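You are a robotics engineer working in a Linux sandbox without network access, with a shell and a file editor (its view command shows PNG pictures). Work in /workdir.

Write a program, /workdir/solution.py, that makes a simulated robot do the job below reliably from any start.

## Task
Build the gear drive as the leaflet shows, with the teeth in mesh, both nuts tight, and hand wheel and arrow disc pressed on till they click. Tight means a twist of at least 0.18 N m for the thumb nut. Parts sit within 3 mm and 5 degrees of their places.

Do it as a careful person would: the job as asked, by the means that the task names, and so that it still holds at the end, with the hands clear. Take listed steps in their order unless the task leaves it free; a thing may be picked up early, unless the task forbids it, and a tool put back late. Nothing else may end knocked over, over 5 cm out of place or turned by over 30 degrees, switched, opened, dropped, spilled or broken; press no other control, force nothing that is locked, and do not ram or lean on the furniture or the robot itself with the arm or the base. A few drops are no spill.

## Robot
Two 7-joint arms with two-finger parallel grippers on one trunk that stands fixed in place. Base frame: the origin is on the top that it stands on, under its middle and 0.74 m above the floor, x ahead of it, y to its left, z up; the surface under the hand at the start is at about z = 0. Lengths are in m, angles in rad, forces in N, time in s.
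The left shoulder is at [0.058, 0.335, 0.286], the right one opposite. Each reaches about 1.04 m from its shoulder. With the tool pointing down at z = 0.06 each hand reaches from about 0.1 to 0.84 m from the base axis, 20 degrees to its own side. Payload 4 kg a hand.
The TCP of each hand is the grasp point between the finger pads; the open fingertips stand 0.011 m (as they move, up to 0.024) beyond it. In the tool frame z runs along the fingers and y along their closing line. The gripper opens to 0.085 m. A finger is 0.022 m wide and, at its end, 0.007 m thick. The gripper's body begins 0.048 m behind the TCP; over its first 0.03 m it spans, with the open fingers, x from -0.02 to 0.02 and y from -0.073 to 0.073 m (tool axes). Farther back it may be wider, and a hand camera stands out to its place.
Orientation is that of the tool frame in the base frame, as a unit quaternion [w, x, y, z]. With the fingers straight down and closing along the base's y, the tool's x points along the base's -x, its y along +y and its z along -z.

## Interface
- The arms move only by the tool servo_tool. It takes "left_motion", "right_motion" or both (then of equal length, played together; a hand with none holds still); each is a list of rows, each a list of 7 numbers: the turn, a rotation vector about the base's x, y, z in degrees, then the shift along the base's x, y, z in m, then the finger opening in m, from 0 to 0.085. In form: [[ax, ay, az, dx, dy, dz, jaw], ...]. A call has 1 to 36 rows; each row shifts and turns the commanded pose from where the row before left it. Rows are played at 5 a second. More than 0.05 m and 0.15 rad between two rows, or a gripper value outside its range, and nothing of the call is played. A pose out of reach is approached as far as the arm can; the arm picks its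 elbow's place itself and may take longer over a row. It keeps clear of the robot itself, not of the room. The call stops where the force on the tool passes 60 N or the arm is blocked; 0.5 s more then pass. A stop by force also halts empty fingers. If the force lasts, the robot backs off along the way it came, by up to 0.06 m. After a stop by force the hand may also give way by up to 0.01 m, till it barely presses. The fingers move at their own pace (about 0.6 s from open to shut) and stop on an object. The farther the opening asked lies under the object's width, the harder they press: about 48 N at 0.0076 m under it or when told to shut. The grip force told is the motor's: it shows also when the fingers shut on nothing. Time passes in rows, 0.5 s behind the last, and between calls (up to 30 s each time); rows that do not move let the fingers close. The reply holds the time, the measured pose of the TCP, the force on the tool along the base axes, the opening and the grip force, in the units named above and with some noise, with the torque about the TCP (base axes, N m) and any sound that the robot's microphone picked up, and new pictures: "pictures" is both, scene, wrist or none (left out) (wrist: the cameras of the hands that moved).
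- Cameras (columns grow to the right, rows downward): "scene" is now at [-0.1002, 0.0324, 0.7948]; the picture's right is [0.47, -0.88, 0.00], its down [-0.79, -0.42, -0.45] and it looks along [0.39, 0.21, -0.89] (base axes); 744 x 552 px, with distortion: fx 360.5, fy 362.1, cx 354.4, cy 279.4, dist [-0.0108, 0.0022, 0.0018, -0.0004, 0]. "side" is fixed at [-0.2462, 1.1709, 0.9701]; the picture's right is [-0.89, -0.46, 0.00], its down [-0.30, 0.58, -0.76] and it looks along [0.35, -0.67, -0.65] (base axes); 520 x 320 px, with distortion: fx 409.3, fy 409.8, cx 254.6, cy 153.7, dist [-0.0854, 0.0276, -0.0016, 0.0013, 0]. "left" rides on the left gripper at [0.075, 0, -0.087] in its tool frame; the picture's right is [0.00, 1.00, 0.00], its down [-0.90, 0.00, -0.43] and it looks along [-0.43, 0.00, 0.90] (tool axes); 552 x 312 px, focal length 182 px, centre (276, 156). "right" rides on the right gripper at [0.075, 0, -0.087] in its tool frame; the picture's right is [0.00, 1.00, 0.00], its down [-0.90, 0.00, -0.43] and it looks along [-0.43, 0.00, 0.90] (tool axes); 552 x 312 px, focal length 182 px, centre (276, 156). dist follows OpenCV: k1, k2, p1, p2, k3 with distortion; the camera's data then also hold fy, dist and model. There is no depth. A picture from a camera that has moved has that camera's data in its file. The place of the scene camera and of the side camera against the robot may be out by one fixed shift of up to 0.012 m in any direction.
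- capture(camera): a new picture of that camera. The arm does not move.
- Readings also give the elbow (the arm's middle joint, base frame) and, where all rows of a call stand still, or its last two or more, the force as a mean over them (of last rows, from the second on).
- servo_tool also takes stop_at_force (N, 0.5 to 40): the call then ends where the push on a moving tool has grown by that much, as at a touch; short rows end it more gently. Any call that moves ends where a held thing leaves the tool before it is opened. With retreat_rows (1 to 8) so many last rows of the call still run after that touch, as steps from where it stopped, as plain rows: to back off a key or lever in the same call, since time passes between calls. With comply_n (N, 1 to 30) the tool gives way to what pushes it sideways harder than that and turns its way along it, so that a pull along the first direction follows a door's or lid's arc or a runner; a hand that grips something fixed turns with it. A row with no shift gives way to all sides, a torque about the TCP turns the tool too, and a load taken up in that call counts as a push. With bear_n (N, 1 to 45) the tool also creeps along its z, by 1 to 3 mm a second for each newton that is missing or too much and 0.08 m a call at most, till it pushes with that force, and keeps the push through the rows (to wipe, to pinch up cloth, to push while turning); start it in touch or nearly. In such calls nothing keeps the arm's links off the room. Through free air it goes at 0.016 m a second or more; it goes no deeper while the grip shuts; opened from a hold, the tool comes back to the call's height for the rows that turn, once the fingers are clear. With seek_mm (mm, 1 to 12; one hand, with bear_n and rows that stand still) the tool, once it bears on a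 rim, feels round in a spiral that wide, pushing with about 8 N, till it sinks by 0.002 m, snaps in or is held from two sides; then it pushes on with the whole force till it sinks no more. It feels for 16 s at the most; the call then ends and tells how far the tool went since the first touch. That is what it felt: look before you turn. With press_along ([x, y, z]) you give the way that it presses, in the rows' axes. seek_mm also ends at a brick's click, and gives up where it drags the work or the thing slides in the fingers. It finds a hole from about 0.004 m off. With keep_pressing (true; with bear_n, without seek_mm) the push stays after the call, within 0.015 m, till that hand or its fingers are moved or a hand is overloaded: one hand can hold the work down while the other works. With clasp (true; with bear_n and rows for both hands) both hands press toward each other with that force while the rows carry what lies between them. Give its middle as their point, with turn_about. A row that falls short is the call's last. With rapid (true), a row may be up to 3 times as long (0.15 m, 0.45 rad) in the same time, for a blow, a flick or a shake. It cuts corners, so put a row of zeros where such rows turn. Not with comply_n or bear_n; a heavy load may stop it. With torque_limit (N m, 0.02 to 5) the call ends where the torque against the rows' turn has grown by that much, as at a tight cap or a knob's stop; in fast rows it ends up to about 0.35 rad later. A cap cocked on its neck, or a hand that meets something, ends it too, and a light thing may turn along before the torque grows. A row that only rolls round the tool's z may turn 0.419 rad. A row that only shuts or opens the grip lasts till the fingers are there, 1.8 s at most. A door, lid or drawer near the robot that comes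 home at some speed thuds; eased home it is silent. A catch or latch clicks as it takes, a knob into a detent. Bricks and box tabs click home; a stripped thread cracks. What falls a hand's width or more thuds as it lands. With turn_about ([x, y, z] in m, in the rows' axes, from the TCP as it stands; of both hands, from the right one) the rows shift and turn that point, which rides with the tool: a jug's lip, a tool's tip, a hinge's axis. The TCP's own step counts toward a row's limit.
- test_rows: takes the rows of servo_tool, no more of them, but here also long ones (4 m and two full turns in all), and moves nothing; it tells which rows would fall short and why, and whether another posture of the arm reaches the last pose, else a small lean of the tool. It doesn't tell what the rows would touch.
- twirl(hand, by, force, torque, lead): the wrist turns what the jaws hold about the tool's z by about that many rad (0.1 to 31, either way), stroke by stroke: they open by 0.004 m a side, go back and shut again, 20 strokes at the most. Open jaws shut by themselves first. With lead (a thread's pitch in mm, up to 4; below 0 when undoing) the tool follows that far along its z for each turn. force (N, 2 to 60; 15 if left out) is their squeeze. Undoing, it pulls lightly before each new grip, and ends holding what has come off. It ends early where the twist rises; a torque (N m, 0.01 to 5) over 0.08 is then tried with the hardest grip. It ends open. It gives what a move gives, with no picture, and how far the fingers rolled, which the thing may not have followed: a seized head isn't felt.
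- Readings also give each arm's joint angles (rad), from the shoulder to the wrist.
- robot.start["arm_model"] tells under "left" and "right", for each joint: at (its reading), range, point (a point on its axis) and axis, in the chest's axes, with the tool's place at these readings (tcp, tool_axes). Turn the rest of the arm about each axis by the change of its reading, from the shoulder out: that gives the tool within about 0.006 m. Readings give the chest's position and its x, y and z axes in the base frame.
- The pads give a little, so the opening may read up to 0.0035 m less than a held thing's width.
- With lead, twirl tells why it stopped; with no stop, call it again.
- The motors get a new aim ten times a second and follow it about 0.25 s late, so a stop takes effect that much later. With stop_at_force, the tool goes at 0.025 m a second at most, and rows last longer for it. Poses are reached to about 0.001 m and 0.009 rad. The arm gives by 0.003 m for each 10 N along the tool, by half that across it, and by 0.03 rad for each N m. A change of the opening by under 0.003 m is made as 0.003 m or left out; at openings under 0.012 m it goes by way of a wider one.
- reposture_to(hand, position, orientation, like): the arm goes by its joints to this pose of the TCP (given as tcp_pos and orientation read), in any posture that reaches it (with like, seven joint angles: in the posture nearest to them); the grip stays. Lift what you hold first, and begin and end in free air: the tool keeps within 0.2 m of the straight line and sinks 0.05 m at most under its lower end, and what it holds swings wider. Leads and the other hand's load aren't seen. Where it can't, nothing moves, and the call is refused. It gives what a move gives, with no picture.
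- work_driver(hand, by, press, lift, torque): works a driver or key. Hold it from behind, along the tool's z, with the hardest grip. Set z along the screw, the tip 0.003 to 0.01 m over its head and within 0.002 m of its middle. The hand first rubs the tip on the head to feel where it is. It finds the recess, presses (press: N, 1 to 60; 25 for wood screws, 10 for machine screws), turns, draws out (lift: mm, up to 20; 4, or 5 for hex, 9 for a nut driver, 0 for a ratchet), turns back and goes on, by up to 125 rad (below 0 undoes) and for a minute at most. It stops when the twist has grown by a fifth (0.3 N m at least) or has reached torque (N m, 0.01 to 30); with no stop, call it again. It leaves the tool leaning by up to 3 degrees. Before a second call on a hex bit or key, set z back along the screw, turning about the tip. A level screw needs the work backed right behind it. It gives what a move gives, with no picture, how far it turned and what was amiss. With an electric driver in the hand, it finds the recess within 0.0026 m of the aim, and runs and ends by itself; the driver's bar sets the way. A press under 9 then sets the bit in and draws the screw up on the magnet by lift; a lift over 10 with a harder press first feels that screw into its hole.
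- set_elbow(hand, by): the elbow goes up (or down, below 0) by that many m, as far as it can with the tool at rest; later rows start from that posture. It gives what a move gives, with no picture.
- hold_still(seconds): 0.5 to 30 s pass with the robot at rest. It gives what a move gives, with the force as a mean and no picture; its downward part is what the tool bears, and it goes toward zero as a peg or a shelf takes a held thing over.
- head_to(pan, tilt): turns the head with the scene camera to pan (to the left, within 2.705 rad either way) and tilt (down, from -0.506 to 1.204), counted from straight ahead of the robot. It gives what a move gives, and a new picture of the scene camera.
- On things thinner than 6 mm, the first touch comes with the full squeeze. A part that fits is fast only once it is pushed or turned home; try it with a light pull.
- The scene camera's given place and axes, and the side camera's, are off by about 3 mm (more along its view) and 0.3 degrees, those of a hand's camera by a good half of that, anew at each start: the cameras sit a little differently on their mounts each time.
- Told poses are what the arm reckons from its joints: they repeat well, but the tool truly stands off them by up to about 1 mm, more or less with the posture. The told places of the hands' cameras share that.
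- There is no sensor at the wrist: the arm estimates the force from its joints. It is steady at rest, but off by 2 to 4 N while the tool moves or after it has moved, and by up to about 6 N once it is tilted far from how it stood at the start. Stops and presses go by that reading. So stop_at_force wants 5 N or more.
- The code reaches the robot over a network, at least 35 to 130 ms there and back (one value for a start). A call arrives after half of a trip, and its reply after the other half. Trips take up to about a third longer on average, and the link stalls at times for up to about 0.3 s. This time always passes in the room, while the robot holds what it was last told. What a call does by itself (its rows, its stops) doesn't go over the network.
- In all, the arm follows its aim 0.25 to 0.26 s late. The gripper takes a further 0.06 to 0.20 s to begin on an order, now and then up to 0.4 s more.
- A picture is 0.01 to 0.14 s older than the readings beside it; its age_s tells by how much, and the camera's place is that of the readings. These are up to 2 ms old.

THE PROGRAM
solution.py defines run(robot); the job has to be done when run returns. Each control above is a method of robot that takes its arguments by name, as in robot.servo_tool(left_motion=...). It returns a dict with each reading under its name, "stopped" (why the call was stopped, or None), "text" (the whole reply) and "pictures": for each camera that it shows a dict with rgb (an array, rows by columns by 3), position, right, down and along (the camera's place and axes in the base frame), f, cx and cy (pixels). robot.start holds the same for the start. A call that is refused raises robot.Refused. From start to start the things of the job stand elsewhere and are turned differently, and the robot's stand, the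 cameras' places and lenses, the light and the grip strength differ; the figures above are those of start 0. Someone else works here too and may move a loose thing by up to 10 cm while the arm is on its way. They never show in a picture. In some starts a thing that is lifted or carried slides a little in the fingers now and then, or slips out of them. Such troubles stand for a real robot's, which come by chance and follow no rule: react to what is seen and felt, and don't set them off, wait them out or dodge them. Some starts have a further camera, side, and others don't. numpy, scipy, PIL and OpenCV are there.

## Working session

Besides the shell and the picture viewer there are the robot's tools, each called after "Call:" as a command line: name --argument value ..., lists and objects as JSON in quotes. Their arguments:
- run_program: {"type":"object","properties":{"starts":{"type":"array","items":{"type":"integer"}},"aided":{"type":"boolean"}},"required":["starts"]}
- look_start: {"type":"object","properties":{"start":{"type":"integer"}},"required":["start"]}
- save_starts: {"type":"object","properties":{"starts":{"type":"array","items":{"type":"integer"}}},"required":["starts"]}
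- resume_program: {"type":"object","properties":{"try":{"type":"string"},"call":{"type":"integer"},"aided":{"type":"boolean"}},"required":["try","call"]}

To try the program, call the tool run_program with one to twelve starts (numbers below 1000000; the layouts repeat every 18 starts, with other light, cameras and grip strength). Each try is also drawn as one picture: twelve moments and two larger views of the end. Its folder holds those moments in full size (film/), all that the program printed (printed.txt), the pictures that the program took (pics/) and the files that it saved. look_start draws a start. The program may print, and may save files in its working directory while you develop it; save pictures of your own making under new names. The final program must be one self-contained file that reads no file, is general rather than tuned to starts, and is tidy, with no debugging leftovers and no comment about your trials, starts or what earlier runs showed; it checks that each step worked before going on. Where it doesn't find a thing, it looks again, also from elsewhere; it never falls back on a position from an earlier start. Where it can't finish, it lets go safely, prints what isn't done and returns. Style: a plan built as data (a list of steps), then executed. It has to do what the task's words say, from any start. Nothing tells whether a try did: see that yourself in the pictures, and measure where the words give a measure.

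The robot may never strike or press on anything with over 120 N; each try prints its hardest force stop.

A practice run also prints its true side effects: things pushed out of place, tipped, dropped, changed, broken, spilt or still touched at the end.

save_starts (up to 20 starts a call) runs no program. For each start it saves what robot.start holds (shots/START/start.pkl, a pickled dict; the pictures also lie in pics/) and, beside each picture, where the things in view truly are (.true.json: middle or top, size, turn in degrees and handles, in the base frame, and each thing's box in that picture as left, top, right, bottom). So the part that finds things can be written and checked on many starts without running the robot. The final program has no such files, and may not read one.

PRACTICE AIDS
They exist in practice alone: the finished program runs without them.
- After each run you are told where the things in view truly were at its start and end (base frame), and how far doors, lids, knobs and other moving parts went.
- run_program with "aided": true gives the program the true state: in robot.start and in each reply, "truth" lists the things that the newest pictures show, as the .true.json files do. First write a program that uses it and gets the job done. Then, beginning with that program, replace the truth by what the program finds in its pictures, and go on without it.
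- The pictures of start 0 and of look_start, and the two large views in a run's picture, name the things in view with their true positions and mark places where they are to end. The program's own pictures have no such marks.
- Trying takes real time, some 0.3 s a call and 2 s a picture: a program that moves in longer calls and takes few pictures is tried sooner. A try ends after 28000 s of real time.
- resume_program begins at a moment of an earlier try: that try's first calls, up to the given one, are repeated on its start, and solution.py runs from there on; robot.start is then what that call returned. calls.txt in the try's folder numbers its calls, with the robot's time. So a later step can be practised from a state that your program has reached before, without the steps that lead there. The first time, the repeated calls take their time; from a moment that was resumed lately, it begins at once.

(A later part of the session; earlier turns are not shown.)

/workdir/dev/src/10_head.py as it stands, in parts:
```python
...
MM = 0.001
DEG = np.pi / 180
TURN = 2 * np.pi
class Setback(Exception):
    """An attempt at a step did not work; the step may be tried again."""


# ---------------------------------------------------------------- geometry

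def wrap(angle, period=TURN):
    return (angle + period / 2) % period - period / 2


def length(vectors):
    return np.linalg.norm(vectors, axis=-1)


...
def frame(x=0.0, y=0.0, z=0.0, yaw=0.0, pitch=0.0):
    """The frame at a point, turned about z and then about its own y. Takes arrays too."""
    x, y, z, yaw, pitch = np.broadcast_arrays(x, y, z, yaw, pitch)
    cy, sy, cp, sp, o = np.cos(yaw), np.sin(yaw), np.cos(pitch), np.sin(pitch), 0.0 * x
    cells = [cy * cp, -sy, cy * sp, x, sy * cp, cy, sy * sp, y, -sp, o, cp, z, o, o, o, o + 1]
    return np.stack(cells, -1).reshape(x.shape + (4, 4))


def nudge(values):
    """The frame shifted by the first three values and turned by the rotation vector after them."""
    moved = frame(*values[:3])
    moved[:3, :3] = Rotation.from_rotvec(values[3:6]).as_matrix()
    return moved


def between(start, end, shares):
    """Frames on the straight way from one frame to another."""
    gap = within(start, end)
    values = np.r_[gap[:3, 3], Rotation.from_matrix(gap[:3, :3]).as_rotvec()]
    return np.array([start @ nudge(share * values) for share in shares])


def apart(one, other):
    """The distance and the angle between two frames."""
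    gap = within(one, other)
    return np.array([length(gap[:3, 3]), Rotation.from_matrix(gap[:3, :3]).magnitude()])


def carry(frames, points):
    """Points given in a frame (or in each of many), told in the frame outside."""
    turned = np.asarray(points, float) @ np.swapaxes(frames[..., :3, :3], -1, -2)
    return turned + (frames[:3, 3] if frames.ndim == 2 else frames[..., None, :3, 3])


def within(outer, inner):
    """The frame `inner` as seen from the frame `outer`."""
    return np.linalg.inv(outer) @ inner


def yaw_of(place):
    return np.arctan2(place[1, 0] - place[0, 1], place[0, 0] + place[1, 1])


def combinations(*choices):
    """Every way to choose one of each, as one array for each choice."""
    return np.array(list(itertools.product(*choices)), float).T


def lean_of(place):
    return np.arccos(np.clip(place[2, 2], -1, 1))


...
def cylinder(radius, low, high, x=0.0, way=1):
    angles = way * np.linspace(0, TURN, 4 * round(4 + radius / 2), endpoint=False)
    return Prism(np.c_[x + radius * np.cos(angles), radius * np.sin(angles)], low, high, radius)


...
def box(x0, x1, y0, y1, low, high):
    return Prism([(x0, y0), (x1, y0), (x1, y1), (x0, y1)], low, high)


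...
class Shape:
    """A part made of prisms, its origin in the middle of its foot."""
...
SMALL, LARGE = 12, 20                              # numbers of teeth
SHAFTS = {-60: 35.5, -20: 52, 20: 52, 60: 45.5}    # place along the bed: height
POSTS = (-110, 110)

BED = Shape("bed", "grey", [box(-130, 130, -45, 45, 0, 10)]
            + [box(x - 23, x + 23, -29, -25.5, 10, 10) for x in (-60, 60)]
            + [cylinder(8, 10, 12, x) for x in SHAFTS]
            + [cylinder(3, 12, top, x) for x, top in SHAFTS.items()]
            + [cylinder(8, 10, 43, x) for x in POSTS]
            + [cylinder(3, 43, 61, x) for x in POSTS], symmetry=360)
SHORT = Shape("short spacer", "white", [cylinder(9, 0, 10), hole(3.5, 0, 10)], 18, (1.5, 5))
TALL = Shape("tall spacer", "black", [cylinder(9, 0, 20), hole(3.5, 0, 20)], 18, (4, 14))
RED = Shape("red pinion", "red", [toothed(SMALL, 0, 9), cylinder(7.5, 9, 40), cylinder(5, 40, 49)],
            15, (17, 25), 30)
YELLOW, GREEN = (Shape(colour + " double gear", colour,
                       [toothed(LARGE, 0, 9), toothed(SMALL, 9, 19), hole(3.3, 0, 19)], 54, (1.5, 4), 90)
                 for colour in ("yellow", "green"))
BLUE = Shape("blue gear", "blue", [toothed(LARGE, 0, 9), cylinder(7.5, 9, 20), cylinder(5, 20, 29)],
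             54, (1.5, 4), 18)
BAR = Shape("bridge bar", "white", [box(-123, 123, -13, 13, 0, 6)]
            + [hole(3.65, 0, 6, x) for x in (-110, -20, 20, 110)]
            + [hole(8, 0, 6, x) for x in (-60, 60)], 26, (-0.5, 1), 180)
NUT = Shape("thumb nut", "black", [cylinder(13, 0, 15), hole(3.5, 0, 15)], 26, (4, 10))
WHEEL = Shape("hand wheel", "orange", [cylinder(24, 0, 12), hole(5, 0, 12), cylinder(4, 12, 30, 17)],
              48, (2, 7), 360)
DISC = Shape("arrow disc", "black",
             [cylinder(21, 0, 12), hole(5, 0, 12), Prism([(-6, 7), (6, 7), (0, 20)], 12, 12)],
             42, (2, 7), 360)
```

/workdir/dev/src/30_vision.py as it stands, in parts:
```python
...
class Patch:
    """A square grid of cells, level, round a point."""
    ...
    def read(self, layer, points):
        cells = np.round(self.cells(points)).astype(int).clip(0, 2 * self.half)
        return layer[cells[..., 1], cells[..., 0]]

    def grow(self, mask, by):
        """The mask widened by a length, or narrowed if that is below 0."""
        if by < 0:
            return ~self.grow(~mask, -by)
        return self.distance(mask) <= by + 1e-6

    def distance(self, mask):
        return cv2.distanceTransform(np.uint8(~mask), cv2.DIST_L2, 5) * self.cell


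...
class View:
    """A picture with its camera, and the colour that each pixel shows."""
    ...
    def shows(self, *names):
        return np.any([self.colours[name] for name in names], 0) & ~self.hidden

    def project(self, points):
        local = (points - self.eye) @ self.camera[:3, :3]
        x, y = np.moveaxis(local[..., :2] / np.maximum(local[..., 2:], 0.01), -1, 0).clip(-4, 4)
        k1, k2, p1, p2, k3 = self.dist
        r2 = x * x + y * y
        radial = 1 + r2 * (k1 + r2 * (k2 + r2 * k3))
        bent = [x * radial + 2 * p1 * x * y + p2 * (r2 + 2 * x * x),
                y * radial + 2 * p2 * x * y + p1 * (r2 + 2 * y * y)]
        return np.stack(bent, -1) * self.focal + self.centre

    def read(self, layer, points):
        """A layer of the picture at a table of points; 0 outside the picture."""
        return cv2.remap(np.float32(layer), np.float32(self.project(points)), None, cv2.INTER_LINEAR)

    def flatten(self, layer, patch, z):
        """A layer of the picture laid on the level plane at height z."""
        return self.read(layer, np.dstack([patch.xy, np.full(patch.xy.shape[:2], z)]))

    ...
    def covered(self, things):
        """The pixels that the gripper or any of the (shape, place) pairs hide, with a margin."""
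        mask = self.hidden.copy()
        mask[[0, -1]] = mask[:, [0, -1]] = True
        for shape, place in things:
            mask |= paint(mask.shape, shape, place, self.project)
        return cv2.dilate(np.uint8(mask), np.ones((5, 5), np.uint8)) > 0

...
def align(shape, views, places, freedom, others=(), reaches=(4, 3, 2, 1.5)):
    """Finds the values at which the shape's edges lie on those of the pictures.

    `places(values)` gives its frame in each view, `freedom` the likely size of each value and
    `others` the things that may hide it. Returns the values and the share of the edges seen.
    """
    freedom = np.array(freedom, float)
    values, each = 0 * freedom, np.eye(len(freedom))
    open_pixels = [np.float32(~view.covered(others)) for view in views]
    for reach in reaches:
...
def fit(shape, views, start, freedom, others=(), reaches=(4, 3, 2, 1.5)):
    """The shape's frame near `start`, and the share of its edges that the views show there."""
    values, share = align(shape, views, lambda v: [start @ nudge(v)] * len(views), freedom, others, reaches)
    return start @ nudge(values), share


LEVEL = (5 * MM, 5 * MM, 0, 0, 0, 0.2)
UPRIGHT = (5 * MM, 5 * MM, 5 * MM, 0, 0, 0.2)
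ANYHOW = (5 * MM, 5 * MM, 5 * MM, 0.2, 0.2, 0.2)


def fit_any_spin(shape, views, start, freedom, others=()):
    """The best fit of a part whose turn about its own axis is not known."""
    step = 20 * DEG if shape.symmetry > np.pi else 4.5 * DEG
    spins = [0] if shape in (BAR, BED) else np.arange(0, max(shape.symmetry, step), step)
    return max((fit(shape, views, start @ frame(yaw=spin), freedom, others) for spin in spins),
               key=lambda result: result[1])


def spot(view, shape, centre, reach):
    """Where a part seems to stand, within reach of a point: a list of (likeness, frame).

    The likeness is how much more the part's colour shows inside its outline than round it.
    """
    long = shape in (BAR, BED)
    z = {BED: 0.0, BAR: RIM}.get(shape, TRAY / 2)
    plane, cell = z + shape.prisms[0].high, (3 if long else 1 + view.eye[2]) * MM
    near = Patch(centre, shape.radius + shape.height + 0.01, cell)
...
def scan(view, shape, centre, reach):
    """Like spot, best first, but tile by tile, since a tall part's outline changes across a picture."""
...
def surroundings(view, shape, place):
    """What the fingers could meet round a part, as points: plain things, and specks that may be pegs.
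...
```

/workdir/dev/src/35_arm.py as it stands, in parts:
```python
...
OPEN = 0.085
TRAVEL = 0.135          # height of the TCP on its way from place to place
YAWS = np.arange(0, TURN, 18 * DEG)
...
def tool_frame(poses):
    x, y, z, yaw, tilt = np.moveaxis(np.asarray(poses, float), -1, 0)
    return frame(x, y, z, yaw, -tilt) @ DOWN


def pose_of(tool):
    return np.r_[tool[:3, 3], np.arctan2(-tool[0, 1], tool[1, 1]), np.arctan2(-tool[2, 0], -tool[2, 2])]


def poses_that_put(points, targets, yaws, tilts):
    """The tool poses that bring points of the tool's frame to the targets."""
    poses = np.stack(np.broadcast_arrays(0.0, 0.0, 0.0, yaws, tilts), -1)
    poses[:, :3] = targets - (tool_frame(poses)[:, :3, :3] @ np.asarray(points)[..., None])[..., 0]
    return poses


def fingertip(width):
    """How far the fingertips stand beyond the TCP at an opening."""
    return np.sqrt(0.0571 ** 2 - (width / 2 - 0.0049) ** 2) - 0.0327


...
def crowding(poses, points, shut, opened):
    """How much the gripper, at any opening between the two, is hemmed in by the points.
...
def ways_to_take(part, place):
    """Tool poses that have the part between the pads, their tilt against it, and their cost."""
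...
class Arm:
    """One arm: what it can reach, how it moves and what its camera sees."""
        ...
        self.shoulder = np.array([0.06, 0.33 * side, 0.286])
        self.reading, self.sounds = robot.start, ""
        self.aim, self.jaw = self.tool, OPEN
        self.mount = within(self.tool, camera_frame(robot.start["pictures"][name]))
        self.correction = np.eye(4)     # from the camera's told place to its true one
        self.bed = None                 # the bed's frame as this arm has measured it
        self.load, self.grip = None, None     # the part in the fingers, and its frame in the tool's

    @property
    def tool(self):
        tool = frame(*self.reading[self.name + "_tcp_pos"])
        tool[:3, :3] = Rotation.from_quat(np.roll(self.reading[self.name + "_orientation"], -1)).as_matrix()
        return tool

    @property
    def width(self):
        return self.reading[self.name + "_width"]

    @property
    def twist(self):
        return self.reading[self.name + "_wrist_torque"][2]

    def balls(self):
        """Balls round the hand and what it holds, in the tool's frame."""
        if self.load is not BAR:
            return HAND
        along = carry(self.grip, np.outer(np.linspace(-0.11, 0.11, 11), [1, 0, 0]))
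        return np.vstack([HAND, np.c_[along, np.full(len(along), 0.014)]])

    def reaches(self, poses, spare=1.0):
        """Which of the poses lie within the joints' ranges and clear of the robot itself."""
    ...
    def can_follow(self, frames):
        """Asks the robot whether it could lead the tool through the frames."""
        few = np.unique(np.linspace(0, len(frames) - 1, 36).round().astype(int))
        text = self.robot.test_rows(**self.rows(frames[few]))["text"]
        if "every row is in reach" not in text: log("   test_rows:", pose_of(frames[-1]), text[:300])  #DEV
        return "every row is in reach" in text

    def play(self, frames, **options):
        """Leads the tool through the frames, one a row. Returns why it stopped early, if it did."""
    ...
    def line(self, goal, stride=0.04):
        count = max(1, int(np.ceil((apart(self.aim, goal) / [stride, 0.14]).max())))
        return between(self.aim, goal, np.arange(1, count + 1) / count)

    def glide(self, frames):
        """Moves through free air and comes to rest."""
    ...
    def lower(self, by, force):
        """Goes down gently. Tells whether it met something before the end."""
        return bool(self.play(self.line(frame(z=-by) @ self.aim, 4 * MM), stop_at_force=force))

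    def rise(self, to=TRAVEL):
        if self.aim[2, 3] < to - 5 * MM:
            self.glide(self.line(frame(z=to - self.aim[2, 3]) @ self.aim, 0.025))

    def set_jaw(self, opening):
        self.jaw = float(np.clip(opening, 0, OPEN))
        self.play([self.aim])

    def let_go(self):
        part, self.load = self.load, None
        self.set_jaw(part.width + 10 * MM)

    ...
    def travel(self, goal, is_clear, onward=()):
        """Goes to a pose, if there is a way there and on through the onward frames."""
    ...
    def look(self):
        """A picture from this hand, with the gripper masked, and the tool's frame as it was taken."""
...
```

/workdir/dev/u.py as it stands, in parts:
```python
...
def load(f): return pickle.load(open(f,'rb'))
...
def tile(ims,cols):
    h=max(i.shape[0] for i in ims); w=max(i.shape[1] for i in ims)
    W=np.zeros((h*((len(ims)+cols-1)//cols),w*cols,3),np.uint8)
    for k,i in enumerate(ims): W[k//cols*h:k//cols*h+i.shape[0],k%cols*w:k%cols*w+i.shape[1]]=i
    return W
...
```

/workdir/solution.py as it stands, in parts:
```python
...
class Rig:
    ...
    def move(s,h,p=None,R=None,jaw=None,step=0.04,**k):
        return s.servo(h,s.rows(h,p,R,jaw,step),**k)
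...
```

```bash
cd /workdir/dev/src && cat > 20_plan.py <<'E'
# ---------------------------------------------------------------- the plan

@dataclass(frozen=True)
class Step:
    action: str             # the method of Job that does it
    part: Shape
    x: float                # the part's place along the bed, from TURN to SLOW
    z: float                # the height of its foot afterwards
    entry: float = 61       # the height of the tip of what it slides onto
    meshes: Shape = None    # the gear whose teeth it meets

    def __str__(self):
        return f"{self.action} the {self.part.name} at {self.x:+} mm"


PLAN = [
    Step("mount", SHORT, 20, 12, SHAFTS[20]),
    Step("mount", TALL, 60, 12, SHAFTS[60]),
    Step("mount", RED, -60, 12, SHAFTS[-60]),
    Step("mount", YELLOW, -20, 12, SHAFTS[-20], meshes=RED),
    Step("mount", SHORT, -20, 31, SHAFTS[-20]),
    Step("mount", GREEN, 20, 22, SHAFTS[20], meshes=YELLOW),
    Step("mount", BLUE, 60, 32, SHAFTS[60], meshes=GREEN),
    Step("mount", BAR, 0, 43),
    Step("mount", NUT, -110, 55),
    Step("tighten", NUT, -110, 49),
    Step("mount", NUT, 110, 55),
    Step("tighten", NUT, 110, 49),
    Step("mount", WHEEL, -60, 53.3),
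    Step("press", WHEEL, -60, 52),
    Step("mount", DISC, 60, 53.3),
    Step("press", DISC, 60, 52),
]
PITCH = 1 * MM      # of the studs' thread
TIGHT = 0.3         # N m, well over the 0.18 asked
ATTEMPTS = 10       # at each step


E
cat > 40_job.py <<'E'
# ---------------------------------------------------------------- the job

class Table:
    """What the pictures have shown of the top: where it is bare, and where tall things may stand."""

    def __init__(self):
        self.patch = Patch((0.3, 0), 0.9, 5 * MM)
        self.bare = self.low = np.zeros(self.patch.xy.shape[:2], bool)
        self.heights = np.zeros(self.low.shape)

    def add(self, view):
        patch = self.patch
        wood, low, seen = (view.flatten(view.shows(*colours), patch, 0) > 0.5
                           for colours in (["wood"], ["wood", "tray"], view.colours))
        seen &= length(patch.xy - view.eye[:2]) < 1.5 * view.eye[2]
        self.bare = np.where(seen, wood, self.bare)
        self.low = self.low | patch.grow(patch.grow(low & seen, -0.01), 0.01)
        self.heights = np.minimum(1.6 * patch.distance(self.low), 0.26)
        self.heights[self.heights < 0.09] = -1

    def intrusion(self, arm, poses):
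        """How deep the hand would be in whatever hides the top, at each pose."""
        balls = arm.balls()
        centres = carry(tool_frame(poses), balls[:, :3])
        return (self.patch.read(self.heights, centres) - centres[..., 2] + 1.9 * balls[:, 3]).max(1).clip(0)

    def is_clear(self, arm, route):
        depths = self.intrusion(arm, route)
        return depths.max() <= max(depths[0], depths[-1]) + 5 * MM


class Job:
    """Carries out the steps, and keeps track of what lies where."""

    def __init__(self, robot):
        self.robot, self.table = robot, Table()
        self.arms = [Arm(robot, "left", 1), Arm(robot, "right", -1)]
        self.out = list(self.arms)      # the arms that are not parked
        self.overview = []              # wide views of the table
        self.visited = []               # (part, point): where the overview no longer holds
        self.bed = None
        self.built = {}                 # mounting step: its part's frame in the bed's
        self.begin_step()

    def begin_step(self):
        self.last_seen = None                           # where the step's part was last
        self.bumps = np.zeros((0, 3))                   # where the fingers met something unseen
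        self.tries = dict.fromkeys(self.arms, 0)

    def do(self, step):
        """Tries a step till it works. Tells whether it did."""
        self.begin_step()
        for _ in range(ATTEMPTS):
            try:
                log("==", step)  #DEV
                self.free_hands(step)
                getattr(self, step.action)(step)
                return True
            except (Setback, self.robot.Refused) as why:
                print(f"{step}: {why}")
        return False

    def free_hands(self, step):
        for arm in self.out:
            arm.rise()
            if arm.load and arm.width > arm.load.width - 4 * MM:
                self.set_aside(arm, step)
            arm.load = None

    def finish(self, step):
        """Puts down what is still held and takes the hands away."""
        for action in (lambda: self.free_hands(step), self.park):
            try:
                action()
            except (Setback, self.robot.Refused) as why:
                print(f"clearing the hands: {why}")

    # ------------------------------------------------------------ getting about

    def park(self, but=None):
        for arm in [arm for arm in self.out if arm is not but]:
            azimuth = arm.side * np.array([65, 50, 80]) * DEG
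            spots = np.c_[0.34 * np.cos(azimuth), 0.34 * np.sin(azimuth), [0.025] * 3] + arm.shoulder
            arm.jaw = arm.jaw if arm.load else OPEN
            poses = poses_that_put([0, 0, 0], spots, azimuth + np.pi, 0)
            if not any(arm.travel(pose, self.table.is_clear) for pose in poses):
                raise Setback(f"the {arm.name} arm finds no way aside")
            self.out.remove(arm)

    def approach(self, arm, stops, costs, ends=None):
        """Takes the arm to the best of the stops from which it can go on to the end. Returns its index."""
        self.park(but=arm)
        ends = stops if ends is None else ends
        costs = (costs + 0.15 * np.abs(wrap(stops[:, 3] - pose_of(arm.aim)[3]))
                 + self.table.intrusion(arm, ends) / 0.01)
        left = arm.reaches(stops) & arm.reaches(ends)
        for _ in range(8):
            if not left.any():
                break
            best = np.flatnonzero(left)[costs[left].argmin()]
            self.out = [arm]
            if arm.travel(stops[best], self.table.is_clear, [tool_frame(ends[best])]):
                log("   at", arm.name, stops[best, :3] / MM, stops[best, 3:] / DEG, f"cost {costs[best]:.2f}")  #DEV
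                return best
            left &= length(stops[:, 3:] - stops[best, 3:]) > 10 * DEG
        raise OutOfReach(f"the {arm.name} arm cannot get there")

    def look_at(self, arm, point, distance=0.225, slant=0.0, yaw=None):
        """A picture of a point from above, or from about `slant` off the vertical."""
        yaws, tilts, ray = combinations((yaw or 0) + YAWS, np.array([0, -25, -45, 20]) * DEG,
                                        np.array([2, 11, 20, 27]) * DEG)
        ahead = arm.mount[:3, 3] + distance * np.c_[-np.sin(ray), 0 * ray, np.cos(ray)]
        poses = poses_that_put(ahead, point, yaws, tilts)
        poses[:, 2] = np.maximum(poses[:, 2], TRAVEL - 0.015)
        costs = np.abs(ray + tilts - slant) / (15 * DEG) + np.abs(tilts) / (25 * DEG)
        self.approach(arm, poses, costs + (0 if yaw is None else 2 * np.abs(wrap(yaws - yaw))))
        view = arm.look()
        if not arm.load:
            self.table.add(view)
        return view

    # ------------------------------------------------------------ finding things

    def survey(self):
        self.park()
        scene = View(self.robot.capture(camera="scene")["pictures"]["scene"])
        self.overview, self.visited = [*(arm.look() for arm in self.arms), scene], []
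        for view in self.overview:
            self.table.add(view)

    def wider_looks(self):
        """Batches of views: those at hand, then new ones, then each hand's from all over the table."""
        yield self.overview
        self.survey()
        yield self.overview
        for arm, (x, y) in itertools.product(self.arms, [(0.15, 0.55), (0.4, 0.5), (0.38, 0.15), (0.15, 0.15)]):
            try:
                view = self.look_at(arm, [x, arm.side * y, 0], distance=0.36)
            except OutOfReach:
                continue
            self.overview.append(view)
            yield [view]

    def leads(self, part):
        """Places where the part may lie, the likeliest first."""
        if self.last_seen is not None:
            place, self.last_seen = self.last_seen, None
            yield place
        for views in self.wider_looks():
            hits = [hit for view in views for hit in self.sightings(view, part, *view.field())]
            log("   hits", [(round(s, 2), *np.int32(p[:2, 3] / MM).tolist()) for s, p in hits])  #DEV
            fresh = (place for _, place in sorted(hits, key=lambda hit: -hit[0])
                     if not any(kind is part and length(xy - place[:2, 3]) < 0.03 for kind, xy in self.visited))
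            yield from itertools.islice(fresh, 3)

    def sightings(self, view, part, centre, reach):
        """(likeness, frame) for what looks like the loose part, and more so than like another."""
        taken = view.covered([] if part is BED else self.assembly(self.bed) + [(PINS, self.bed)])
        rivals = [other for other in (TALL, NUT, DISC) if other is not part and other.colour == part.colour]
        for likeness, place in scan(view, part, centre, reach):
            best_rival = max([hit[0] for other in rivals for hit in spot(view, other, place[:2, 3], 0.012)], default=0)
            if likeness > best_rival - 0.1 and view.read(taken, carry(place, [[[0, 0, 5 * MM]]])) < 0.5:
                yield likeness - 0.3 * (likeness < best_rival), place

    def assembly(self, bed):
        return [(step.part, bed @ place) for step, place in self.built.items()]

    def assembly_points(self):
        things = [(BED, self.bed), *self.assembly(self.bed)]
        return np.vstack([carry(place, part.rims[part.rims[:, 6] < 0, :3][::2]) for part, place in things])

    def find_bed(self, arm):
        """Finds the bed and which way round it lies."""
        for lead in itertools.chain([] if self.bed is None else [self.bed], self.leads(BED)):
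            view = self.look_at(arm, lead[:3, 3], slant=11 * DEG, yaw=yaw_of(lead) + np.pi / 2)
            self.visited.append((BED, lead[:2, 3]))
            for _, place in scan(view, BED, lead[:2, 3], 0.13):
                ways = [fit(BED, [view], place @ frame(yaw=turn), UPRIGHT, reaches=(6, 4, 3, 2, 1.5))
                        for turn in (0, np.pi)]
                place, share = max(ways, key=lambda way: label_contrast(view, way[0]))
                log("   bed", place[:3, 3] / MM, yaw_of(place) / DEG, share, [label_contrast(view, way[0]) for way in ways])  #DEV
                if share > 0.25 and label_contrast(view, place) > 0.3:
                    return place, view
        raise Setback("the bed is nowhere to be seen")

    def calibrate(self, arm):
        """Looks at the bed from several sides, and works out both its place and the camera's."""
        if arm.bed is not None:
            return
        arm.correction, arm.jaw = np.eye(4), OPEN
        self.bed, first = self.find_bed(arm)
        bed, heading = self.bed @ frame(z=-self.bed[2, 3]), pose_of(first.tool)[3]
        views = [first] + [self.look_at(arm, carry(bed, [x, 0, 0]), 0.22, 20 * DEG, heading + turn)
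                           for x, turn in ((-0.06, 0), (0.06, 0), (0.06, np.pi), (-0.06, np.pi))]

        def as_seen(values):
            moved = bed @ frame(values[6], values[7], 0, values[8])
            return [view.camera @ within(view.camera @ nudge(values), moved) for view in views]

        freedom = [2 * MM] * 3 + [0.05 * DEG] * 3 + [5 * MM, 5 * MM, 0.1]
        values, share = align(BED, views, as_seen, freedom, self.assembly(bed), (6, 5, 4, 3, 2, 1.5, 1.5))
        log("   calibrated", arm.name, values[:3] / MM, values[3:6] / DEG, f"share {share:.2f}")  #DEV
        if share < 0.35:
            raise Setback("the views of the bed disagree")
        arm.correction = nudge(values)
        self.bed = arm.bed = bed @ frame(values[6], values[7], 0, values[8])
        compare(BED, self.bed)  #DEV

    def check_bed(self, arm, view):
        """Makes sure that the bed still lies where it was measured."""
        others = self.assembly(arm.bed) + ([(arm.load, view.tool @ arm.grip)] if arm.load else [])
        place, share = fit(BED, [view], arm.bed, (MM, MM, 0, 0, 0, 0.01), others, (2, 1.5))
        log("   bed check", within(arm.bed, place)[:2, 3] / MM, f"{yaw_of(within(arm.bed, place)) / DEG:.2f} share {share:.2f}")  #DEV
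        if share < 0.25 or apart(place, arm.bed)[0] > 2 * MM:
            for each in self.arms:
                each.bed = None
            raise Setback("the bed has moved")

    def find(self, step):
        """Finds the step's part. Returns the arm that looks down on it, its view and the part's frame."""
        part = step.part
        for place in self.leads(part):
            for _ in range(3):
                arm, lead = self.arm_to_fetch(step, place), place[:3, 3]
                self.calibrate(arm)
                arm.jaw = OPEN
                view = self.look_at(arm, lead, yaw=yaw_of(place) + np.pi / 2 if part is BAR else None)
                self.visited.append((part, lead[:2]))
                hits = sorted(self.sightings(view, part, lead, 0.13), key=lambda hit: length(hit[1][:3, 3] - lead))
                fits = (fit_any_spin(part, [view], place, LEVEL) for likeness, place in hits if likeness > 0.4)
                place = next((place for place, share in fits if share > 0.3), None)
                log("   near", [(round(s, 2), *np.int32(p[:2, 3] / MM).tolist()) for s, p in hits], place is not None)  #DEV
                if place is None:
                    break
                if length(place[:2, 3] - lead[:2]) < 0.03:
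                    self.visited.append((part, place[:2, 3]))
                    self.last_seen = place
                    return arm, view, place
        raise Setback(f"the {part.name} is nowhere to be seen")

    # ------------------------------------------------------------ fetching and carrying

    def serves(self, arm, step):
        """Whether the arm can work at the step's place with its fingers straight down."""
        yaws, heights = combinations(yaw_of(self.bed) + np.array([0, np.pi]), [step.z + 25, step.entry + 45])
        points = carry(self.bed, np.c_[0 * heights + step.x, 0 * heights, heights] * MM)
        return arm.reaches(poses_that_put([0, 0, 0], points, yaws, 0)).reshape(2, 2).all(1).any()

    def arm_to_fetch(self, step, place):
        poses, _, costs = ways_to_take(step.part, place)

        def bother(arm):
            best = np.sort(np.where(arm.reaches(poses), costs, 20))[:len(costs) // 30 + 1]
            return best.mean() + 3 * (not self.serves(arm, step)) + 0.3 * (arm not in self.out) + 0.4 * self.tries[arm]

        return min(self.arms, key=bother)

    def take(self, arm, part, view, place):
        """Takes up a part that the view shows from above."""
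        self.tries[arm] += 1
        things, specks, level = surroundings(view, part, place)
        things, views = np.vstack([things, self.bumps, self.assembly_points()]), [view]
        arm.jaw = opened = part.width + 14 * MM
        for _ in range(2):
            planned = place = resting_place(part, views, place, level)
            poses, _, costs = ways_to_take(part, place)
            able = arm.reaches(poses)
            poses, costs = poses[able], costs[able]
            costs += 2 * crowding(poses, things, part.width, opened) + 0.2 * crowding(poses, specks, part.width, opened)
            stops = poses_that_put([0, 0, 0.035], poses[:, :3], poses[:, 3], poses[:, 4])
            pose = poses[self.approach(arm, stops, costs, poses)]
            views.append(arm.look())
            again, share = fit(part, views[-1:], place, LEVEL)
            log("   again", within(place, again)[:2, 3] / MM, f"share {share:.2f}")  #DEV
            if share < 0.25 or apart(again, place)[0] > 6 * MM:
                raise Setback(f"the {part.name} is not where it was")
            place = resting_place(part, views, place, level)
            if lean_of(within(planned, place)) < 6 * DEG:
                break
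        compare(part, place)  #DEV
        middle = [0, 0, part.tips.mean()]
        goal = frame(*(carry(place, middle) - carry(planned, middle))) @ tool_frame(pose)
        for force in (7, 9):
            if not arm.play(arm.line(goal, 5 * MM), stop_at_force=force) or apart(arm.tool, goal)[0] < 2 * MM:
                break
        else:
            tips = combinations([-0.011, 0, 0.011], np.array([-1, 1]) * (opened / 2 + 3 * MM), [fingertip(opened)])
            self.bumps = np.vstack([self.bumps, carry(arm.tool, tips.T)])
            raise Setback(f"the fingers met something beside the {part.name}")
        arm.set_jaw(part.width - 10 * MM)
        if abs(arm.width - part.width) > 2.5 * MM:
            arm.set_jaw(opened)
            raise Setback(f"the fingers did not close on the {part.name}")
        view = arm.look()
        grip = within(view.tool, place)
        grip[1, 3] = 0
        held, share = fit(part, [view], view.tool @ grip, IN_HAND, reaches=(3, 2, 1.5))
        arm.load, arm.grip = part, within(view.tool, held)
        log("   grip", grip[:3, 3] / MM, arm.grip[:3, 3] / MM, f"w {arm.width} share {share:.2f}")  #DEV
        self.carry_on(arm, arm.rise)

    def carry_on(self, arm, move):
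        """Makes a move with a load, and notes where to look for it should it have been lost."""
        try:
            return move()
        finally:
            self.last_seen = frame(*arm.tool[:2, 3], 0, yaw_of(arm.tool @ arm.grip))

    def check_grip(self, arm, view):
        """Makes sure that the load still sits in the fingers as it was taken."""
        part, expected = arm.load, view.tool @ arm.grip
        held, share = fit(part, [view], expected, IN_HAND, reaches=(3, 2, 1.5))
        log("   grip check", (within(view.tool, held) - arm.grip)[:3, 3] / MM, f"{apart(held, expected)[1] / DEG:.1f} w {arm.width} share {share:.2f}")  #DEV
        compare(part, held)  #DEV
        if abs(arm.width - part.width) > 2.5 * MM or share < 0.2 or apart(held, expected)[0] > 1.2 * MM:
            raise Setback(f"the {part.name} has slipped in the fingers")
        arm.grip = within(view.tool, between(expected, held, [0.5])[0])

    def set_aside(self, arm, step):
        """Stands the load on a bare spot, from where an arm can take it straight to its place."""
        patch, part = self.table.patch, arm.load
        room = patch.distance(~self.table.bare)
        spots = patch.xy[::5, ::5][(room[::5, ::5] > 0.04) & (length(patch.xy[::5, ::5] - self.bed[:2, 3]) < 0.4)]
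        index, spins = combinations(range(len(spots)), YAWS).reshape(2, -1)
        points = np.c_[spots[index.astype(int)], 0 * spins]
        ends = arm.poses_to_stand(points, spins)
        straight = poses_that_put([0, 0, 0.025], points, spins, 0)
        handy = np.max([each.reaches(straight).reshape(-1, len(YAWS)).mean(1) * (1 if self.serves(each, step) else 0.5)
                        for each in self.arms], 0)
        margin = patch.read(room, carry(tool_frame(ends) @ arm.grip, part.rims[::5, :3])).min(1)
        costs = (10 * (1 - handy[index.astype(int)]) + 20 * (margin < 0.025) - 30 * np.minimum(margin, 0.06)
                 + 2 * length(points - self.bed[:3, 3]) + length(points - arm.aim[:3, 3]))
        stops = ends + [0, 0, 0.035, 0, 0]
        for _ in range(4):
            point = points[self.carry_on(arm, lambda: self.approach(arm, stops, costs, ends))]
            view, near = arm.look(), Patch(point, part.width / 2 + 0.015, MM)
            foreign = ~view.shows("wood") & ~view.covered([(part, view.tool @ arm.grip)])
            if not near.grow(view.flatten(foreign, near, 0) > 0.5, -5 * MM).any():
                break
            costs += 50 * (length(points - point) < 0.08)
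        for force in (6, 8):
            arm.lower(arm.foot + 4 * MM, force)
            if arm.foot < 8 * MM:
                break
        self.last_seen = frame(*point, yaw_of(arm.tool @ arm.grip))
        arm.let_go()
        arm.rise()

    # ------------------------------------------------------------ the steps

    def mount(self, step):
        """Fetches a part and slides it onto its shaft, peg or stud."""
        if self.bed is None:
            self.bed = next(self.leads(BED), None)
            if self.bed is None:
                raise Setback("the bed is nowhere to be seen")
        for _ in range(3):
            arm, view, place = self.find(step)
            self.take(arm, step.part, view, place)
            try:
                self.carry_on(arm, lambda: self.slide_on(arm, step))
            except OutOfReach:
                self.set_aside(arm, step)
                continue
            place = within(arm.bed, arm.tool @ arm.grip)
            arm.let_go()
            self.built[step] = self.inspect(arm, step, yaw_of(place))
            return
        raise Setback(f"no arm can bring the {step.part.name} to its place")

    def spins(self, step):
        """The turns against the bed at which a part may go on."""
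        if step.meshes:
            driver = next(place for done, place in self.built.items() if done.part is step.meshes)
            return -yaw_of(driver) * SMALL / LARGE + np.arange(LARGE) * TURN / LARGE
        return np.arange(0, TURN - 0.01, step.part.symmetry if step.part.symmetry >= np.pi else 6 * DEG)

    def slide_on(self, arm, step):
        """Brings the load over its place and lowers it all the way."""
        part, spins = step.part, yaw_of(arm.bed) + self.spins(step)
        above = carry(arm.bed, np.array([step.x, 0, step.entry + 6]) * MM)
        stops = arm.poses_to_stand(above, spins)
        ends = stops - [0, 0, above[2] - step.z * MM, 0, 0]
        costs = 3 * crowding(ends, self.assembly_points(), part.width, part.width + 10 * MM)
        roomy = costs < 5
        costs += np.abs(np.sin(stops[:, 3] - yaw_of(arm.bed)))
        spin = spins[roomy][self.approach(arm, stops[roomy], costs[roomy], ends[roomy])]
        for dx, dy in [(0, 0), (1.5, 0), (-1.5, 0), (0, 1.5), (0, -1.5)]:
            view = arm.look()
            self.check_grip(arm, view)
            self.check_bed(arm, view)
            pose = arm.poses_to_stand(above, [spin])[0]
            pose[:3] += carry(frame(yaw=pose[3]), [dx * MM, dy * MM, 0])
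            arm.glide(arm.line(tool_frame(pose)))
            for turn in (0, 4, -8, 12, 0) if step.meshes else (0, 0):
                arm.lower(arm.foot - (step.z - 3) * MM, 7)
                log("   lowered", f"gap {arm.foot / MM - step.z:.1f}", within(arm.bed, arm.tool @ arm.grip)[:2, 3] / MM - [step.x, 0])  #DEV
                if arm.foot < (step.z + 2.2) * MM:
                    return
                if turn and arm.foot < (step.entry - 2) * MM:
                    held = arm.aim @ arm.grip
                    arm.play(arm.line(held @ frame(z=2 * MM, yaw=turn * DEG) @ np.linalg.inv(arm.grip)))
            arm.glide(arm.line(frame(z=above[2] - arm.foot) @ arm.aim, 0.02))
        raise Setback(f"the {part.name} does not go down")

    def inspect(self, arm, step, spin):
        """Looks whether the part sits at its place. Returns its frame in the bed's."""
        arm.rise()
        view, seat = arm.look(), frame(step.x * MM, 0, step.z * MM, spin)
        place, share = fit(step.part, [view], arm.bed @ seat, SEATED, reaches=(3, 2, 1.5))
        place = within(arm.bed, place)
        log("   inspect", (place - seat)[:3, 3] / MM, f"{wrap(yaw_of(place) - spin) / DEG:.1f} share {share:.2f}")  #DEV
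        compare(step.part, arm.bed @ place)  #DEV
        if share < 0.2 or apart(place, seat)[0] > 4 * MM:
            raise Setback(f"the {step.part.name} does not sit right")
        return frame(step.x * MM, 0, step.z * MM, yaw_of(place))

    def free_yaws(self, arm, point):
        """The longest run of yaws, in rising order, through which the upright tool can turn at a point."""
        yaws = np.arange(0, 2 * TURN, 6 * DEG)
        able = arm.reaches(poses_that_put([0, 0, 0], point, yaws, 0))
        runs = [run[able[run]] for run in np.split(np.arange(len(yaws)), np.flatnonzero(~able))]
        return yaws[max(runs, key=len)][:54]

    def tighten(self, step):
        """Runs a nut down its stud, stroke by stroke, and pulls it tight."""
        part, opened = step.part, step.part.width + 10 * MM
        seated = [step.x * MM, 0, (step.z + 3) * MM + fingertip(part.width)]
        arm = max(self.arms, key=lambda arm: len(self.free_yaws(arm, carry(self.bed, seated)))
                  * (1 + 0.2 * (arm in self.out)) * 0.7 ** self.tries[arm])
        self.tries[arm] += 1
        self.calibrate(arm)
        point = carry(arm.bed, seated)
        yaws = self.free_yaws(arm, point)
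        height = 6 * MM
        ends = poses_that_put([0, 0, height], point, yaws, 0)
        arm.jaw = opened
        first = self.approach(arm, ends + [0, 0, 0.03, 0, 0], -5 * yaws, ends)
        self.check_bed(arm, arm.look())
        if arm.lower(0.03, 9):
            raise Setback("the fingers met something beside the nut")

        def stroke(start, end, sink):
            shares = np.linspace(0, 1, int(abs(end - start) / 0.38) + 2)[1:]
            return tool_frame(poses_that_put(np.outer(height - sink * shares, [0, 0, 1]), point,
                                             start + (end - start) * shares, 0))

        start = yaws[first]
        end = next((yaw for yaw in yaws[:first:3] if arm.can_follow(stroke(start, yaw, 0))), start)
        if start - end < 20 * DEG:
            raise OutOfReach(f"the {arm.name} arm has no room to turn the nut")
        for count in range(int(8 * TURN / (start - end)) + 1):
            arm.set_jaw(part.width - 6 * MM)
            if abs(arm.width - part.width) > 3 * MM:
                break
            sink = min(height, PITCH * (start - end) / TURN)
            tight = arm.play(stroke(start, end, sink), torque_limit=0.2) and self.pull_tight(arm)
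            log("   stroke", count, f"{(start - end) / DEG:.0f} w {arm.width} twist {arm.twist}", arm.reading[arm.name + "_force"], tight)  #DEV
            height -= sink
            arm.set_jaw(opened)
            if tight:
                self.inspect(arm, step, 0)
                return
            arm.play(stroke(start - (start + 0.1 - pose_of(arm.aim)[3]) % TURN + 0.1, start, 0))
        arm.set_jaw(opened)
        raise Setback("the nut does not come tight")

    def pull_tight(self, arm):
        """Turns on by small steps with the hardest grip. Tells whether the nut stands the twist."""
        arm.set_jaw(0)
        twists = []
        for _ in range(8):
            arm.play([arm.aim @ frame(yaw=1.5 * DEG)])
            twists.append(arm.twist)
            if len(twists) > 2 and np.mean(twists[-3:]) > TIGHT:
                break
        log("   twists", twists)  #DEV
        return np.mean(twists[-3:]) > 0.75 * TIGHT

    def press(self, step):
        """Presses a part down with the fingertips till it clicks."""
        arm = max(self.arms, key=lambda arm: 3 * self.serves(arm, step) + (arm in self.out) - 0.6 * self.tries[arm])
        self.tries[arm] += 1
        self.calibrate(arm)
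        arm.jaw = step.part.width - 24 * MM
        yaws = yaw_of(arm.bed) + np.array([0, 180, 15, 195, -15, 165]) * DEG
        top = carry(arm.bed, [step.x * MM, 0, step.z * MM + step.part.prisms[0].high])
        ends = poses_that_put([0, 0, fingertip(arm.jaw)], top, yaws, 0)
        self.approach(arm, ends + [0, 0, 0.008, 0, 0], np.arange(6) // 2, ends)
        for force in (25, 40):
            arm.lower(0.025, force)
            log("   pressed", force, f"{(arm.tool[2, 3] - ends[0, 2]) / MM:.1f}", arm.reading[arm.name + "_force"], arm.sounds)  #DEV
            if arm.heard_click():
                break
        else:
            arm.play([arm.aim] * 10, bear_n=45)
        clicked = arm.heard_click()
        self.inspect(arm, step, 0)
        if not clicked:
            raise Setback(f"the {step.part.name} did not click")


def run(robot):
    job, steps = Job(robot), list(PLAN)
    while steps and job.do(steps[0]):
        steps.pop(0)
    job.finish((steps or PLAN)[0])
    print("Not done: " + "; ".join(map(str, steps)) if steps else "The gear drive is built.")
E
python - <<'E'
def sub(f,a,b):
    s=open(f).read(); assert s.count(a)==1,(f,a,s.count(a)); open(f,'w').write(s.replace(a,b))
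sub('10_head.py','''tried again."""
''','''tried again."""


class OutOfReach(Setback):
    """The arm has no way to any of the poses that would do."""
''')
sub('10_head.py','''BED = Shape("bed", "grey", [box(-130, 130, -45, 45, 0, 10)]
            + [box(x - 23, x + 23, -29, -25.5, 10, 10) for x in (-60, 60)]
            + [cylinder(8, 10, 12, x) for x in SHAFTS]
            + [cylinder(3, 12, top, x) for x, top in SHAFTS.items()]
            + [cylinder(8, 10, 43, x) for x in POSTS]
            + [cylinder(3, 43, 61, x) for x in POSTS], symmetry=360)
''','''PINS = Shape("shafts and posts", "grey", [cylinder(3, 12, top, x) for x, top in SHAFTS.items()]
             + [cylinder(8, 10, 43, x) for x in POSTS] + [cylinder(3, 43, 61, x) for x in POSTS])
BED = Shape("bed", "grey", [box(-130, 130, -45, 45, 0, 10)]
            + [box(x - 23, x + 23, -29, -25.5, 10, 10) for x in (-60, 60)]
            + [cylinder(8, 10, 12, x) for x in SHAFTS] + PINS.prisms)
''')
sub('30_vision.py','''ANYHOW = (5 * MM, 5 * MM, 5 * MM, 0.2, 0.2, 0.2)
''','''ANYHOW = (5 * MM, 5 * MM, 5 * MM, 0.2, 0.2, 0.2)
IN_HAND = (2 * MM, MM, 0, 0, 0, 0.1)
SEATED = (0.05 * MM, 0.05 * MM, 5 * MM, 0, 0, 0.1)
''')
sub('30_vision.py','''def spot(view''','''def resting_place(shape, views, start, level):
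    """A loose part's frame: flat on the surface at `level`, unless the views show otherwise."""
    middle = frame(z=shape.prisms[0].high / 2)
    centre, eye = (start @ middle)[:3, 3], views[0].eye
    centre = eye + (centre - eye) * (level + middle[2, 3] - eye[2]) / (centre[2] - eye[2])
    flat, flat_share = fit(shape, views, frame(*centre[:2], level, yaw_of(start)), LEVEL)
    tipped = [flat @ middle @ frame(yaw=yaw, pitch=20 * DEG) @ frame(yaw=-yaw) @ np.linalg.inv(middle)
              for yaw in YAWS[::4]]
    place, share = max((fit(shape, views, each, ANYHOW) for each in [start, flat, *tipped]), key=lambda r: r[1])
    log("   resting", f"level {level} flat {flat_share:.2f} free {share:.2f} lean {lean_of(place) / DEG:.1f}", (place - flat)[:3, 3] / MM)  #DEV
    differs = lean_of(place) > 6 * DEG or abs(place[2, 3] - level) > 3 * MM
    return place if len(views) > 1 and differs and share > flat_share + 0.03 else flat


def label_contrast(view, bed):
    """How much redder the line by the word TURN shows than that by SLOW."""
    lines = [[(side * x, -27.2, 10) for x in range(40, 81, 2)] for side in (-1, 1)]
    colours = np.log(view.read(view.rgb, carry(bed, np.array(lines) * MM)) + 10)
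    turn, slow = (colours[..., 0] - colours[..., 2]).mean(1)
    return turn - slow


def spot(view''')
sub('30_vision.py','''    def project(self''','''    def field(self):
        """The middle of what the picture shows of the table, and how far round it to search."""
        return ((0.3, 0.0), 0.7) if self.eye[2] > 0.6 else (self.eye[:2], self.eye[2])

    def project(self''')
sub('35_arm.py','''    def balls(self):''','''    @property
    def foot(self):
        """The height of the load's foot."""
        return (self.tool @ self.grip)[2, 3]

    def heard_click(self):
        return "snap" in self.sounds or "click" in self.sounds

    def poses_to_stand(self, points, spins):
        """The tool poses that have the load upright at the points, turned by the spins."""
        tilt = np.arctan2(-self.grip[0, 2], -self.grip[2, 2])
        turned = yaw_of(tool_frame([0, 0, 0, 0, tilt]) @ self.grip)
        return poses_that_put(self.grip[:3, 3], points, np.asarray(spins) - turned, tilt)

    def balls(self):''')
sub('40_job.py','''        arm.load, arm.grip = part, within(view.tool, held)
''','''        arm.load, arm.grip, arm.sounds = part, within(view.tool, held), ""
''')
E
cat > ../instr.py <<'E'


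# ---- DEV instrumentation
import pickle, traceback, time
np.set_printoptions(precision=1, suppress=True, linewidth=200)
_S = dict(t=0, truth=[], n=0, call=0, trace=[])
def log(*a): print(f"[{_S['t']:5.0f} c{_S['call']} p{_S['n']}]", *a, flush=True)
def trace(arm, chunk, options):
    d = within(chunk[-1], arm.tool)
    _S['trace'].append((_S['call'], _S['t'], arm.name, len(chunk), options, pose_of(chunk[-1]), pose_of(arm.tool), arm.reading[arm.name + '_joint angles'], arm.reading['stopped'], arm.reading[arm.name + '_force']))
    if arm.reading.get('heard'): log('   heard', arm.reading['heard'])
    if 'out of reach' in arm.reading['text']: log('   !!', arm.reading['text'][:200])
def keep(arm, picture, view):
    pickle.dump(dict(pic=picture, arm=arm.name, corr=arm.correction, tool=view.tool, width=arm.width, truth=_S['truth'], bed=arm.bed, load=arm.load and arm.load.name, grip=arm.grip,
                     who=[f.name for f in traceback.extract_stack()[-6:-2]]), open(f"v{_S['n']:03d}.pkl", 'wb'))
def compare(part, place):
    T = [t for t in _S['truth'] if part.name in t['name']]
    if T:
        c = carry(place, [0, 0, part.height / 2]); t = min(T, key=lambda t: length(c - t['centre']))
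        log('   vs truth', (c - t['centre']) / MM, f"spin {wrap(yaw_of(place) - t['yaw'] * DEG, part.symmetry or (TURN if part is BED else 1e-9)) / DEG:.1f} lean {lean_of(place) / DEG:.0f}/{t['tilt']} foot {t['foot_top_z'][0]}")
class _Robot:
    def __init__(s, r): s.r = r; s.start = r.start; s.Refused = r.Refused
    def __getattr__(s, k):
        def f(**kw):
            d = getattr(s.r, k)(**kw); _S['call'] += 1
            _S['t'] = d.get('time_s', _S['t'])
            if k == 'capture':
                _S['n'] += 1; _S['truth'] = d.get('truth', [])
                if kw['camera'] in ('scene', 'side'): pickle.dump(dict(pic=d['pictures'][kw['camera']], arm=None, truth=_S['truth'], who=['scene']), open(f"v{_S['n']:03d}.pkl", 'wb'))
            return d
        return f
_run = run
def run(robot):
    t0 = time.time(); c0 = time.process_time()
    try: _run(_Robot(robot))
    finally:
        pickle.dump(_S['trace'], open('trace.pkl', 'wb')); log(f'real {time.time() - t0:.0f} s, cpu {time.process_time() - c0:.0f} s')
E
cat > ../build.py <<'E'
import sys,glob
src=''.join(open(f).read() for f in sorted(glob.glob('/workdir/dev/src/*.py')))
if 'final' in sys.argv: src=''.join(l for l in src.splitlines(True) if not l.rstrip().endswith('#DEV'))
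else: src+=open('/workdir/dev/instr.py').read()+''.join(open(a).read() for a in sys.argv[1:])
open('/workdir/solution.py','w').write(src); compile(src,'solution.py','exec'); print(len(src.splitlines()),'lines')
E
cat > ../ed.py <<'E'
import glob
def sub(a,b):
    F=[f for f in glob.glob('/workdir/dev/src/*.py') if a in open(f).read()]
    assert len(F)==1,(a,F); s=open(F[0]).read(); assert s.count(a)==1,(a,s.count(a)); open(F[0],'w').write(s.replace(a,b))
def span(a,z,b):
    F=[f for f in glob.glob('/workdir/dev/src/*.py') if a in open(f).read()]
    assert len(F)==1,(a,F); s=open(F[0]).read(); i=s.index(a); j=s.index(z,i+1) if z else len(s); open(F[0],'w').write(s[:i]+b+s[j:])
E
cd /workdir && python dev/build.py && cat > tmp/a.py <<'E'
import sys,time; sys.path[:0]=['dev','.']
from u import load,things
from solution import *
class R: pass
for s in range(18):
    r=R(); r.start=load(f'shots/{s}/start.pkl'); j=Job(r); v=View(r.start['pictures']['scene']); T=things(s); t0=time.time(); out=[]
    for S in [BED,SHORT,TALL,RED,YELLOW,GREEN,BLUE,BAR,NUT,WHEEL,DISC]:
        H=sorted(j.sightings(v,S,*v.field()),key=lambda h:-h[0])
        if S is BED: j.bed=H[0][1]
        tt=[np.array(t['centre'][:2]) for t in T if S.name in t['name']]
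        good=[max([h[0] for h in H if length(h[1][:2,3]-t)<0.025],default=0) for t in tt]
        bad=max([h[0] for h in H if min(length(h[1][:2,3]-t) for t in tt)>0.025],default=0)
        out.append(S.name[:3]+' '+','.join(f'{g*100:.0f}' for g in good)+f'/{bad*100:.0f}'+('!' if bad>=min(good) else ''))
    print(s,' '.join(out),f'{time.time()-t0:.1f}s')
E
python tmp/a.py
```

```text
1343 lines
0 bed 87/57 sho 0,0/66! tal 34/82! red 70/0 yel 76/0 gre 87/0 blu 89/0 bri 75/70 thu 0,0/49! han 80/0 arr 67/64 11.7s
1 bed 86/49 sho 62,80/75! tal 35/68! red 72/0 yel 78/0 gre 85/0 blu 91/0 bri 69/44 thu 0,0/65! han 79/0 arr 26/63! 14.3s
2 bed 79/59 sho 0,0/63! tal 0/85! red 66/0 yel 74/0 gre 84/0 blu 86/0 bri 76/69 thu 0,44/73! han 76/0 arr 69/55 12.6s
3 bed 87/68 sho 70,85/71! tal 34/76! red 69/0 yel 77/0 gre 85/0 blu 89/0 bri 70/67 thu 0,0/59! han 71/0 arr 28/52! 12.7s
4 bed 80/60 sho 0,68/74! tal 0/69! red 78/0 yel 82/0 gre 89/0 blu 78/0 bri 0/78! thu 0,89/71! han 81/0 arr 86/63 11.6s
5 bed 84/60 sho 77,71/70 tal 49/89! red 73/0 yel 82/0 gre 88/0 blu 90/0 bri 79/70 thu 54,0/69! han 80/0 arr 62/54 12.0s
6 bed 84/61 sho 64,41/68! tal 65/80! red 79/0 yel 88/0 gre 89/0 blu 91/0 bri 84/62 thu 0,43/63! han 83/0 arr 79/67 13.8s
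7 bed 83/59 sho 73,72/64 tal 68/90! red 63/0 yel 81/0 gre 88/0 blu 87/0 bri 77/68 thu 0,0/70! han 71/0 arr 68/62 12.8s
8 bed 83/67 sho 87,60/69! tal 0/92! red 71/0 yel 77/0 gre 85/0 blu 84/0 bri 79/64 thu 0,81/58! han 80/0 arr 77/59 12.3s
9 bed 84/64 sho 72,0/67! tal 32/89! red 68/0 yel 84/0 gre 91/0 blu 82/0 bri 0/60! thu 0,0/76! han 79/0 arr 77/65 13.0s
10 bed 81/56 sho 64,77/62 tal 40/71! red 70/0 yel 79/0 gre 86/0 blu 91/0 bri 70/69 thu 0,74/43! han 77/0 arr 71/44 12.9s
11 bed 83/69 sho 75,55/69! tal 46/88! red 78/0 yel 80/0 gre 90/0 blu 90/0 bri 72/74! thu 0,0/50! han 80/0 arr 72/56 13.3s
12 bed 80/52 sho 38,56/75! tal 45/88! red 69/0 yel 81/0 gre 86/0 blu 89/0 bri 0/53! thu 0,0/65! han 76/0 arr 67/61 14.7s
13 bed 85/64 sho 65,73/71! tal 49/87! red 76/0 yel 79/0 gre 86/0 blu 87/0 bri 70/70! thu 0,0/62! han 74/0 arr 72/70 13.7s
14 bed 82/61 sho 71,67/75! tal 44/89! red 74/0 yel 86/0 gre 90/0 blu 92/0 bri 31/80! thu 0,50/71! han 77/0 arr 81/59 13.6s
15 bed 86/68 sho 78,73/73 tal 57/85! red 77/0 yel 82/0 gre 89/0 blu 90/0 bri 68/69! thu 0,45/62! han 74/0 arr 71/57 15.1s
16 bed 85/63 sho 77,58/74! tal 0/96! red 73/0 yel 82/0 gre 89/0 blu 88/0 bri 86/58 thu 0,0/56! han 82/0 arr 75/73 13.0s
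17 bed 84/61 sho 79,66/61 tal 35/74! red 73/0 yel 78/0 gre 85/0 blu 86/0 bri 76/69 thu 0,0/61! han 75/0 arr 70/55 12.8s
```

```bash
cd /workdir && cat > dev/show.py <<'E'
import numpy as np
PAL=dict(wood=(90,140,190),grey=(128,128,128),tray=(140,140,40),cloth=(255,255,0),blue=(255,0,0),green=(0,200,0),red=(0,0,255),yellow=(0,255,255),orange=(0,128,255),white=(255,255,255),black=(0,0,0))
def classes(v):
    im=np.zeros(v.rgb.shape,np.uint8)
    for k,c in PAL.items(): im[v.colours[k]]=c
    return im
E
cat > tmp/b.py <<'E'
import sys,time; sys.path[:0]=['dev','.']
from u import load,things,tile
from show import *
from solution import *
ims=[]
for s in (1,4,9,12):
    p=load(f'shots/{s}/start.pkl')['pictures']['scene']; v=View(p)
    ims+=[cv2.resize(a[130:420,170:620],None,fx=2,fy=2,interpolation=cv2.INTER_NEAREST) for a in (p['rgb'][...,::-1],classes(v))]
cv2.imwrite('tmp/m.png',cv2.resize(tile(ims,2),None,fx=0.8,fy=0.8,interpolation=cv2.INTER_AREA))
E
python tmp/b.py
```

```text
(no output)
```

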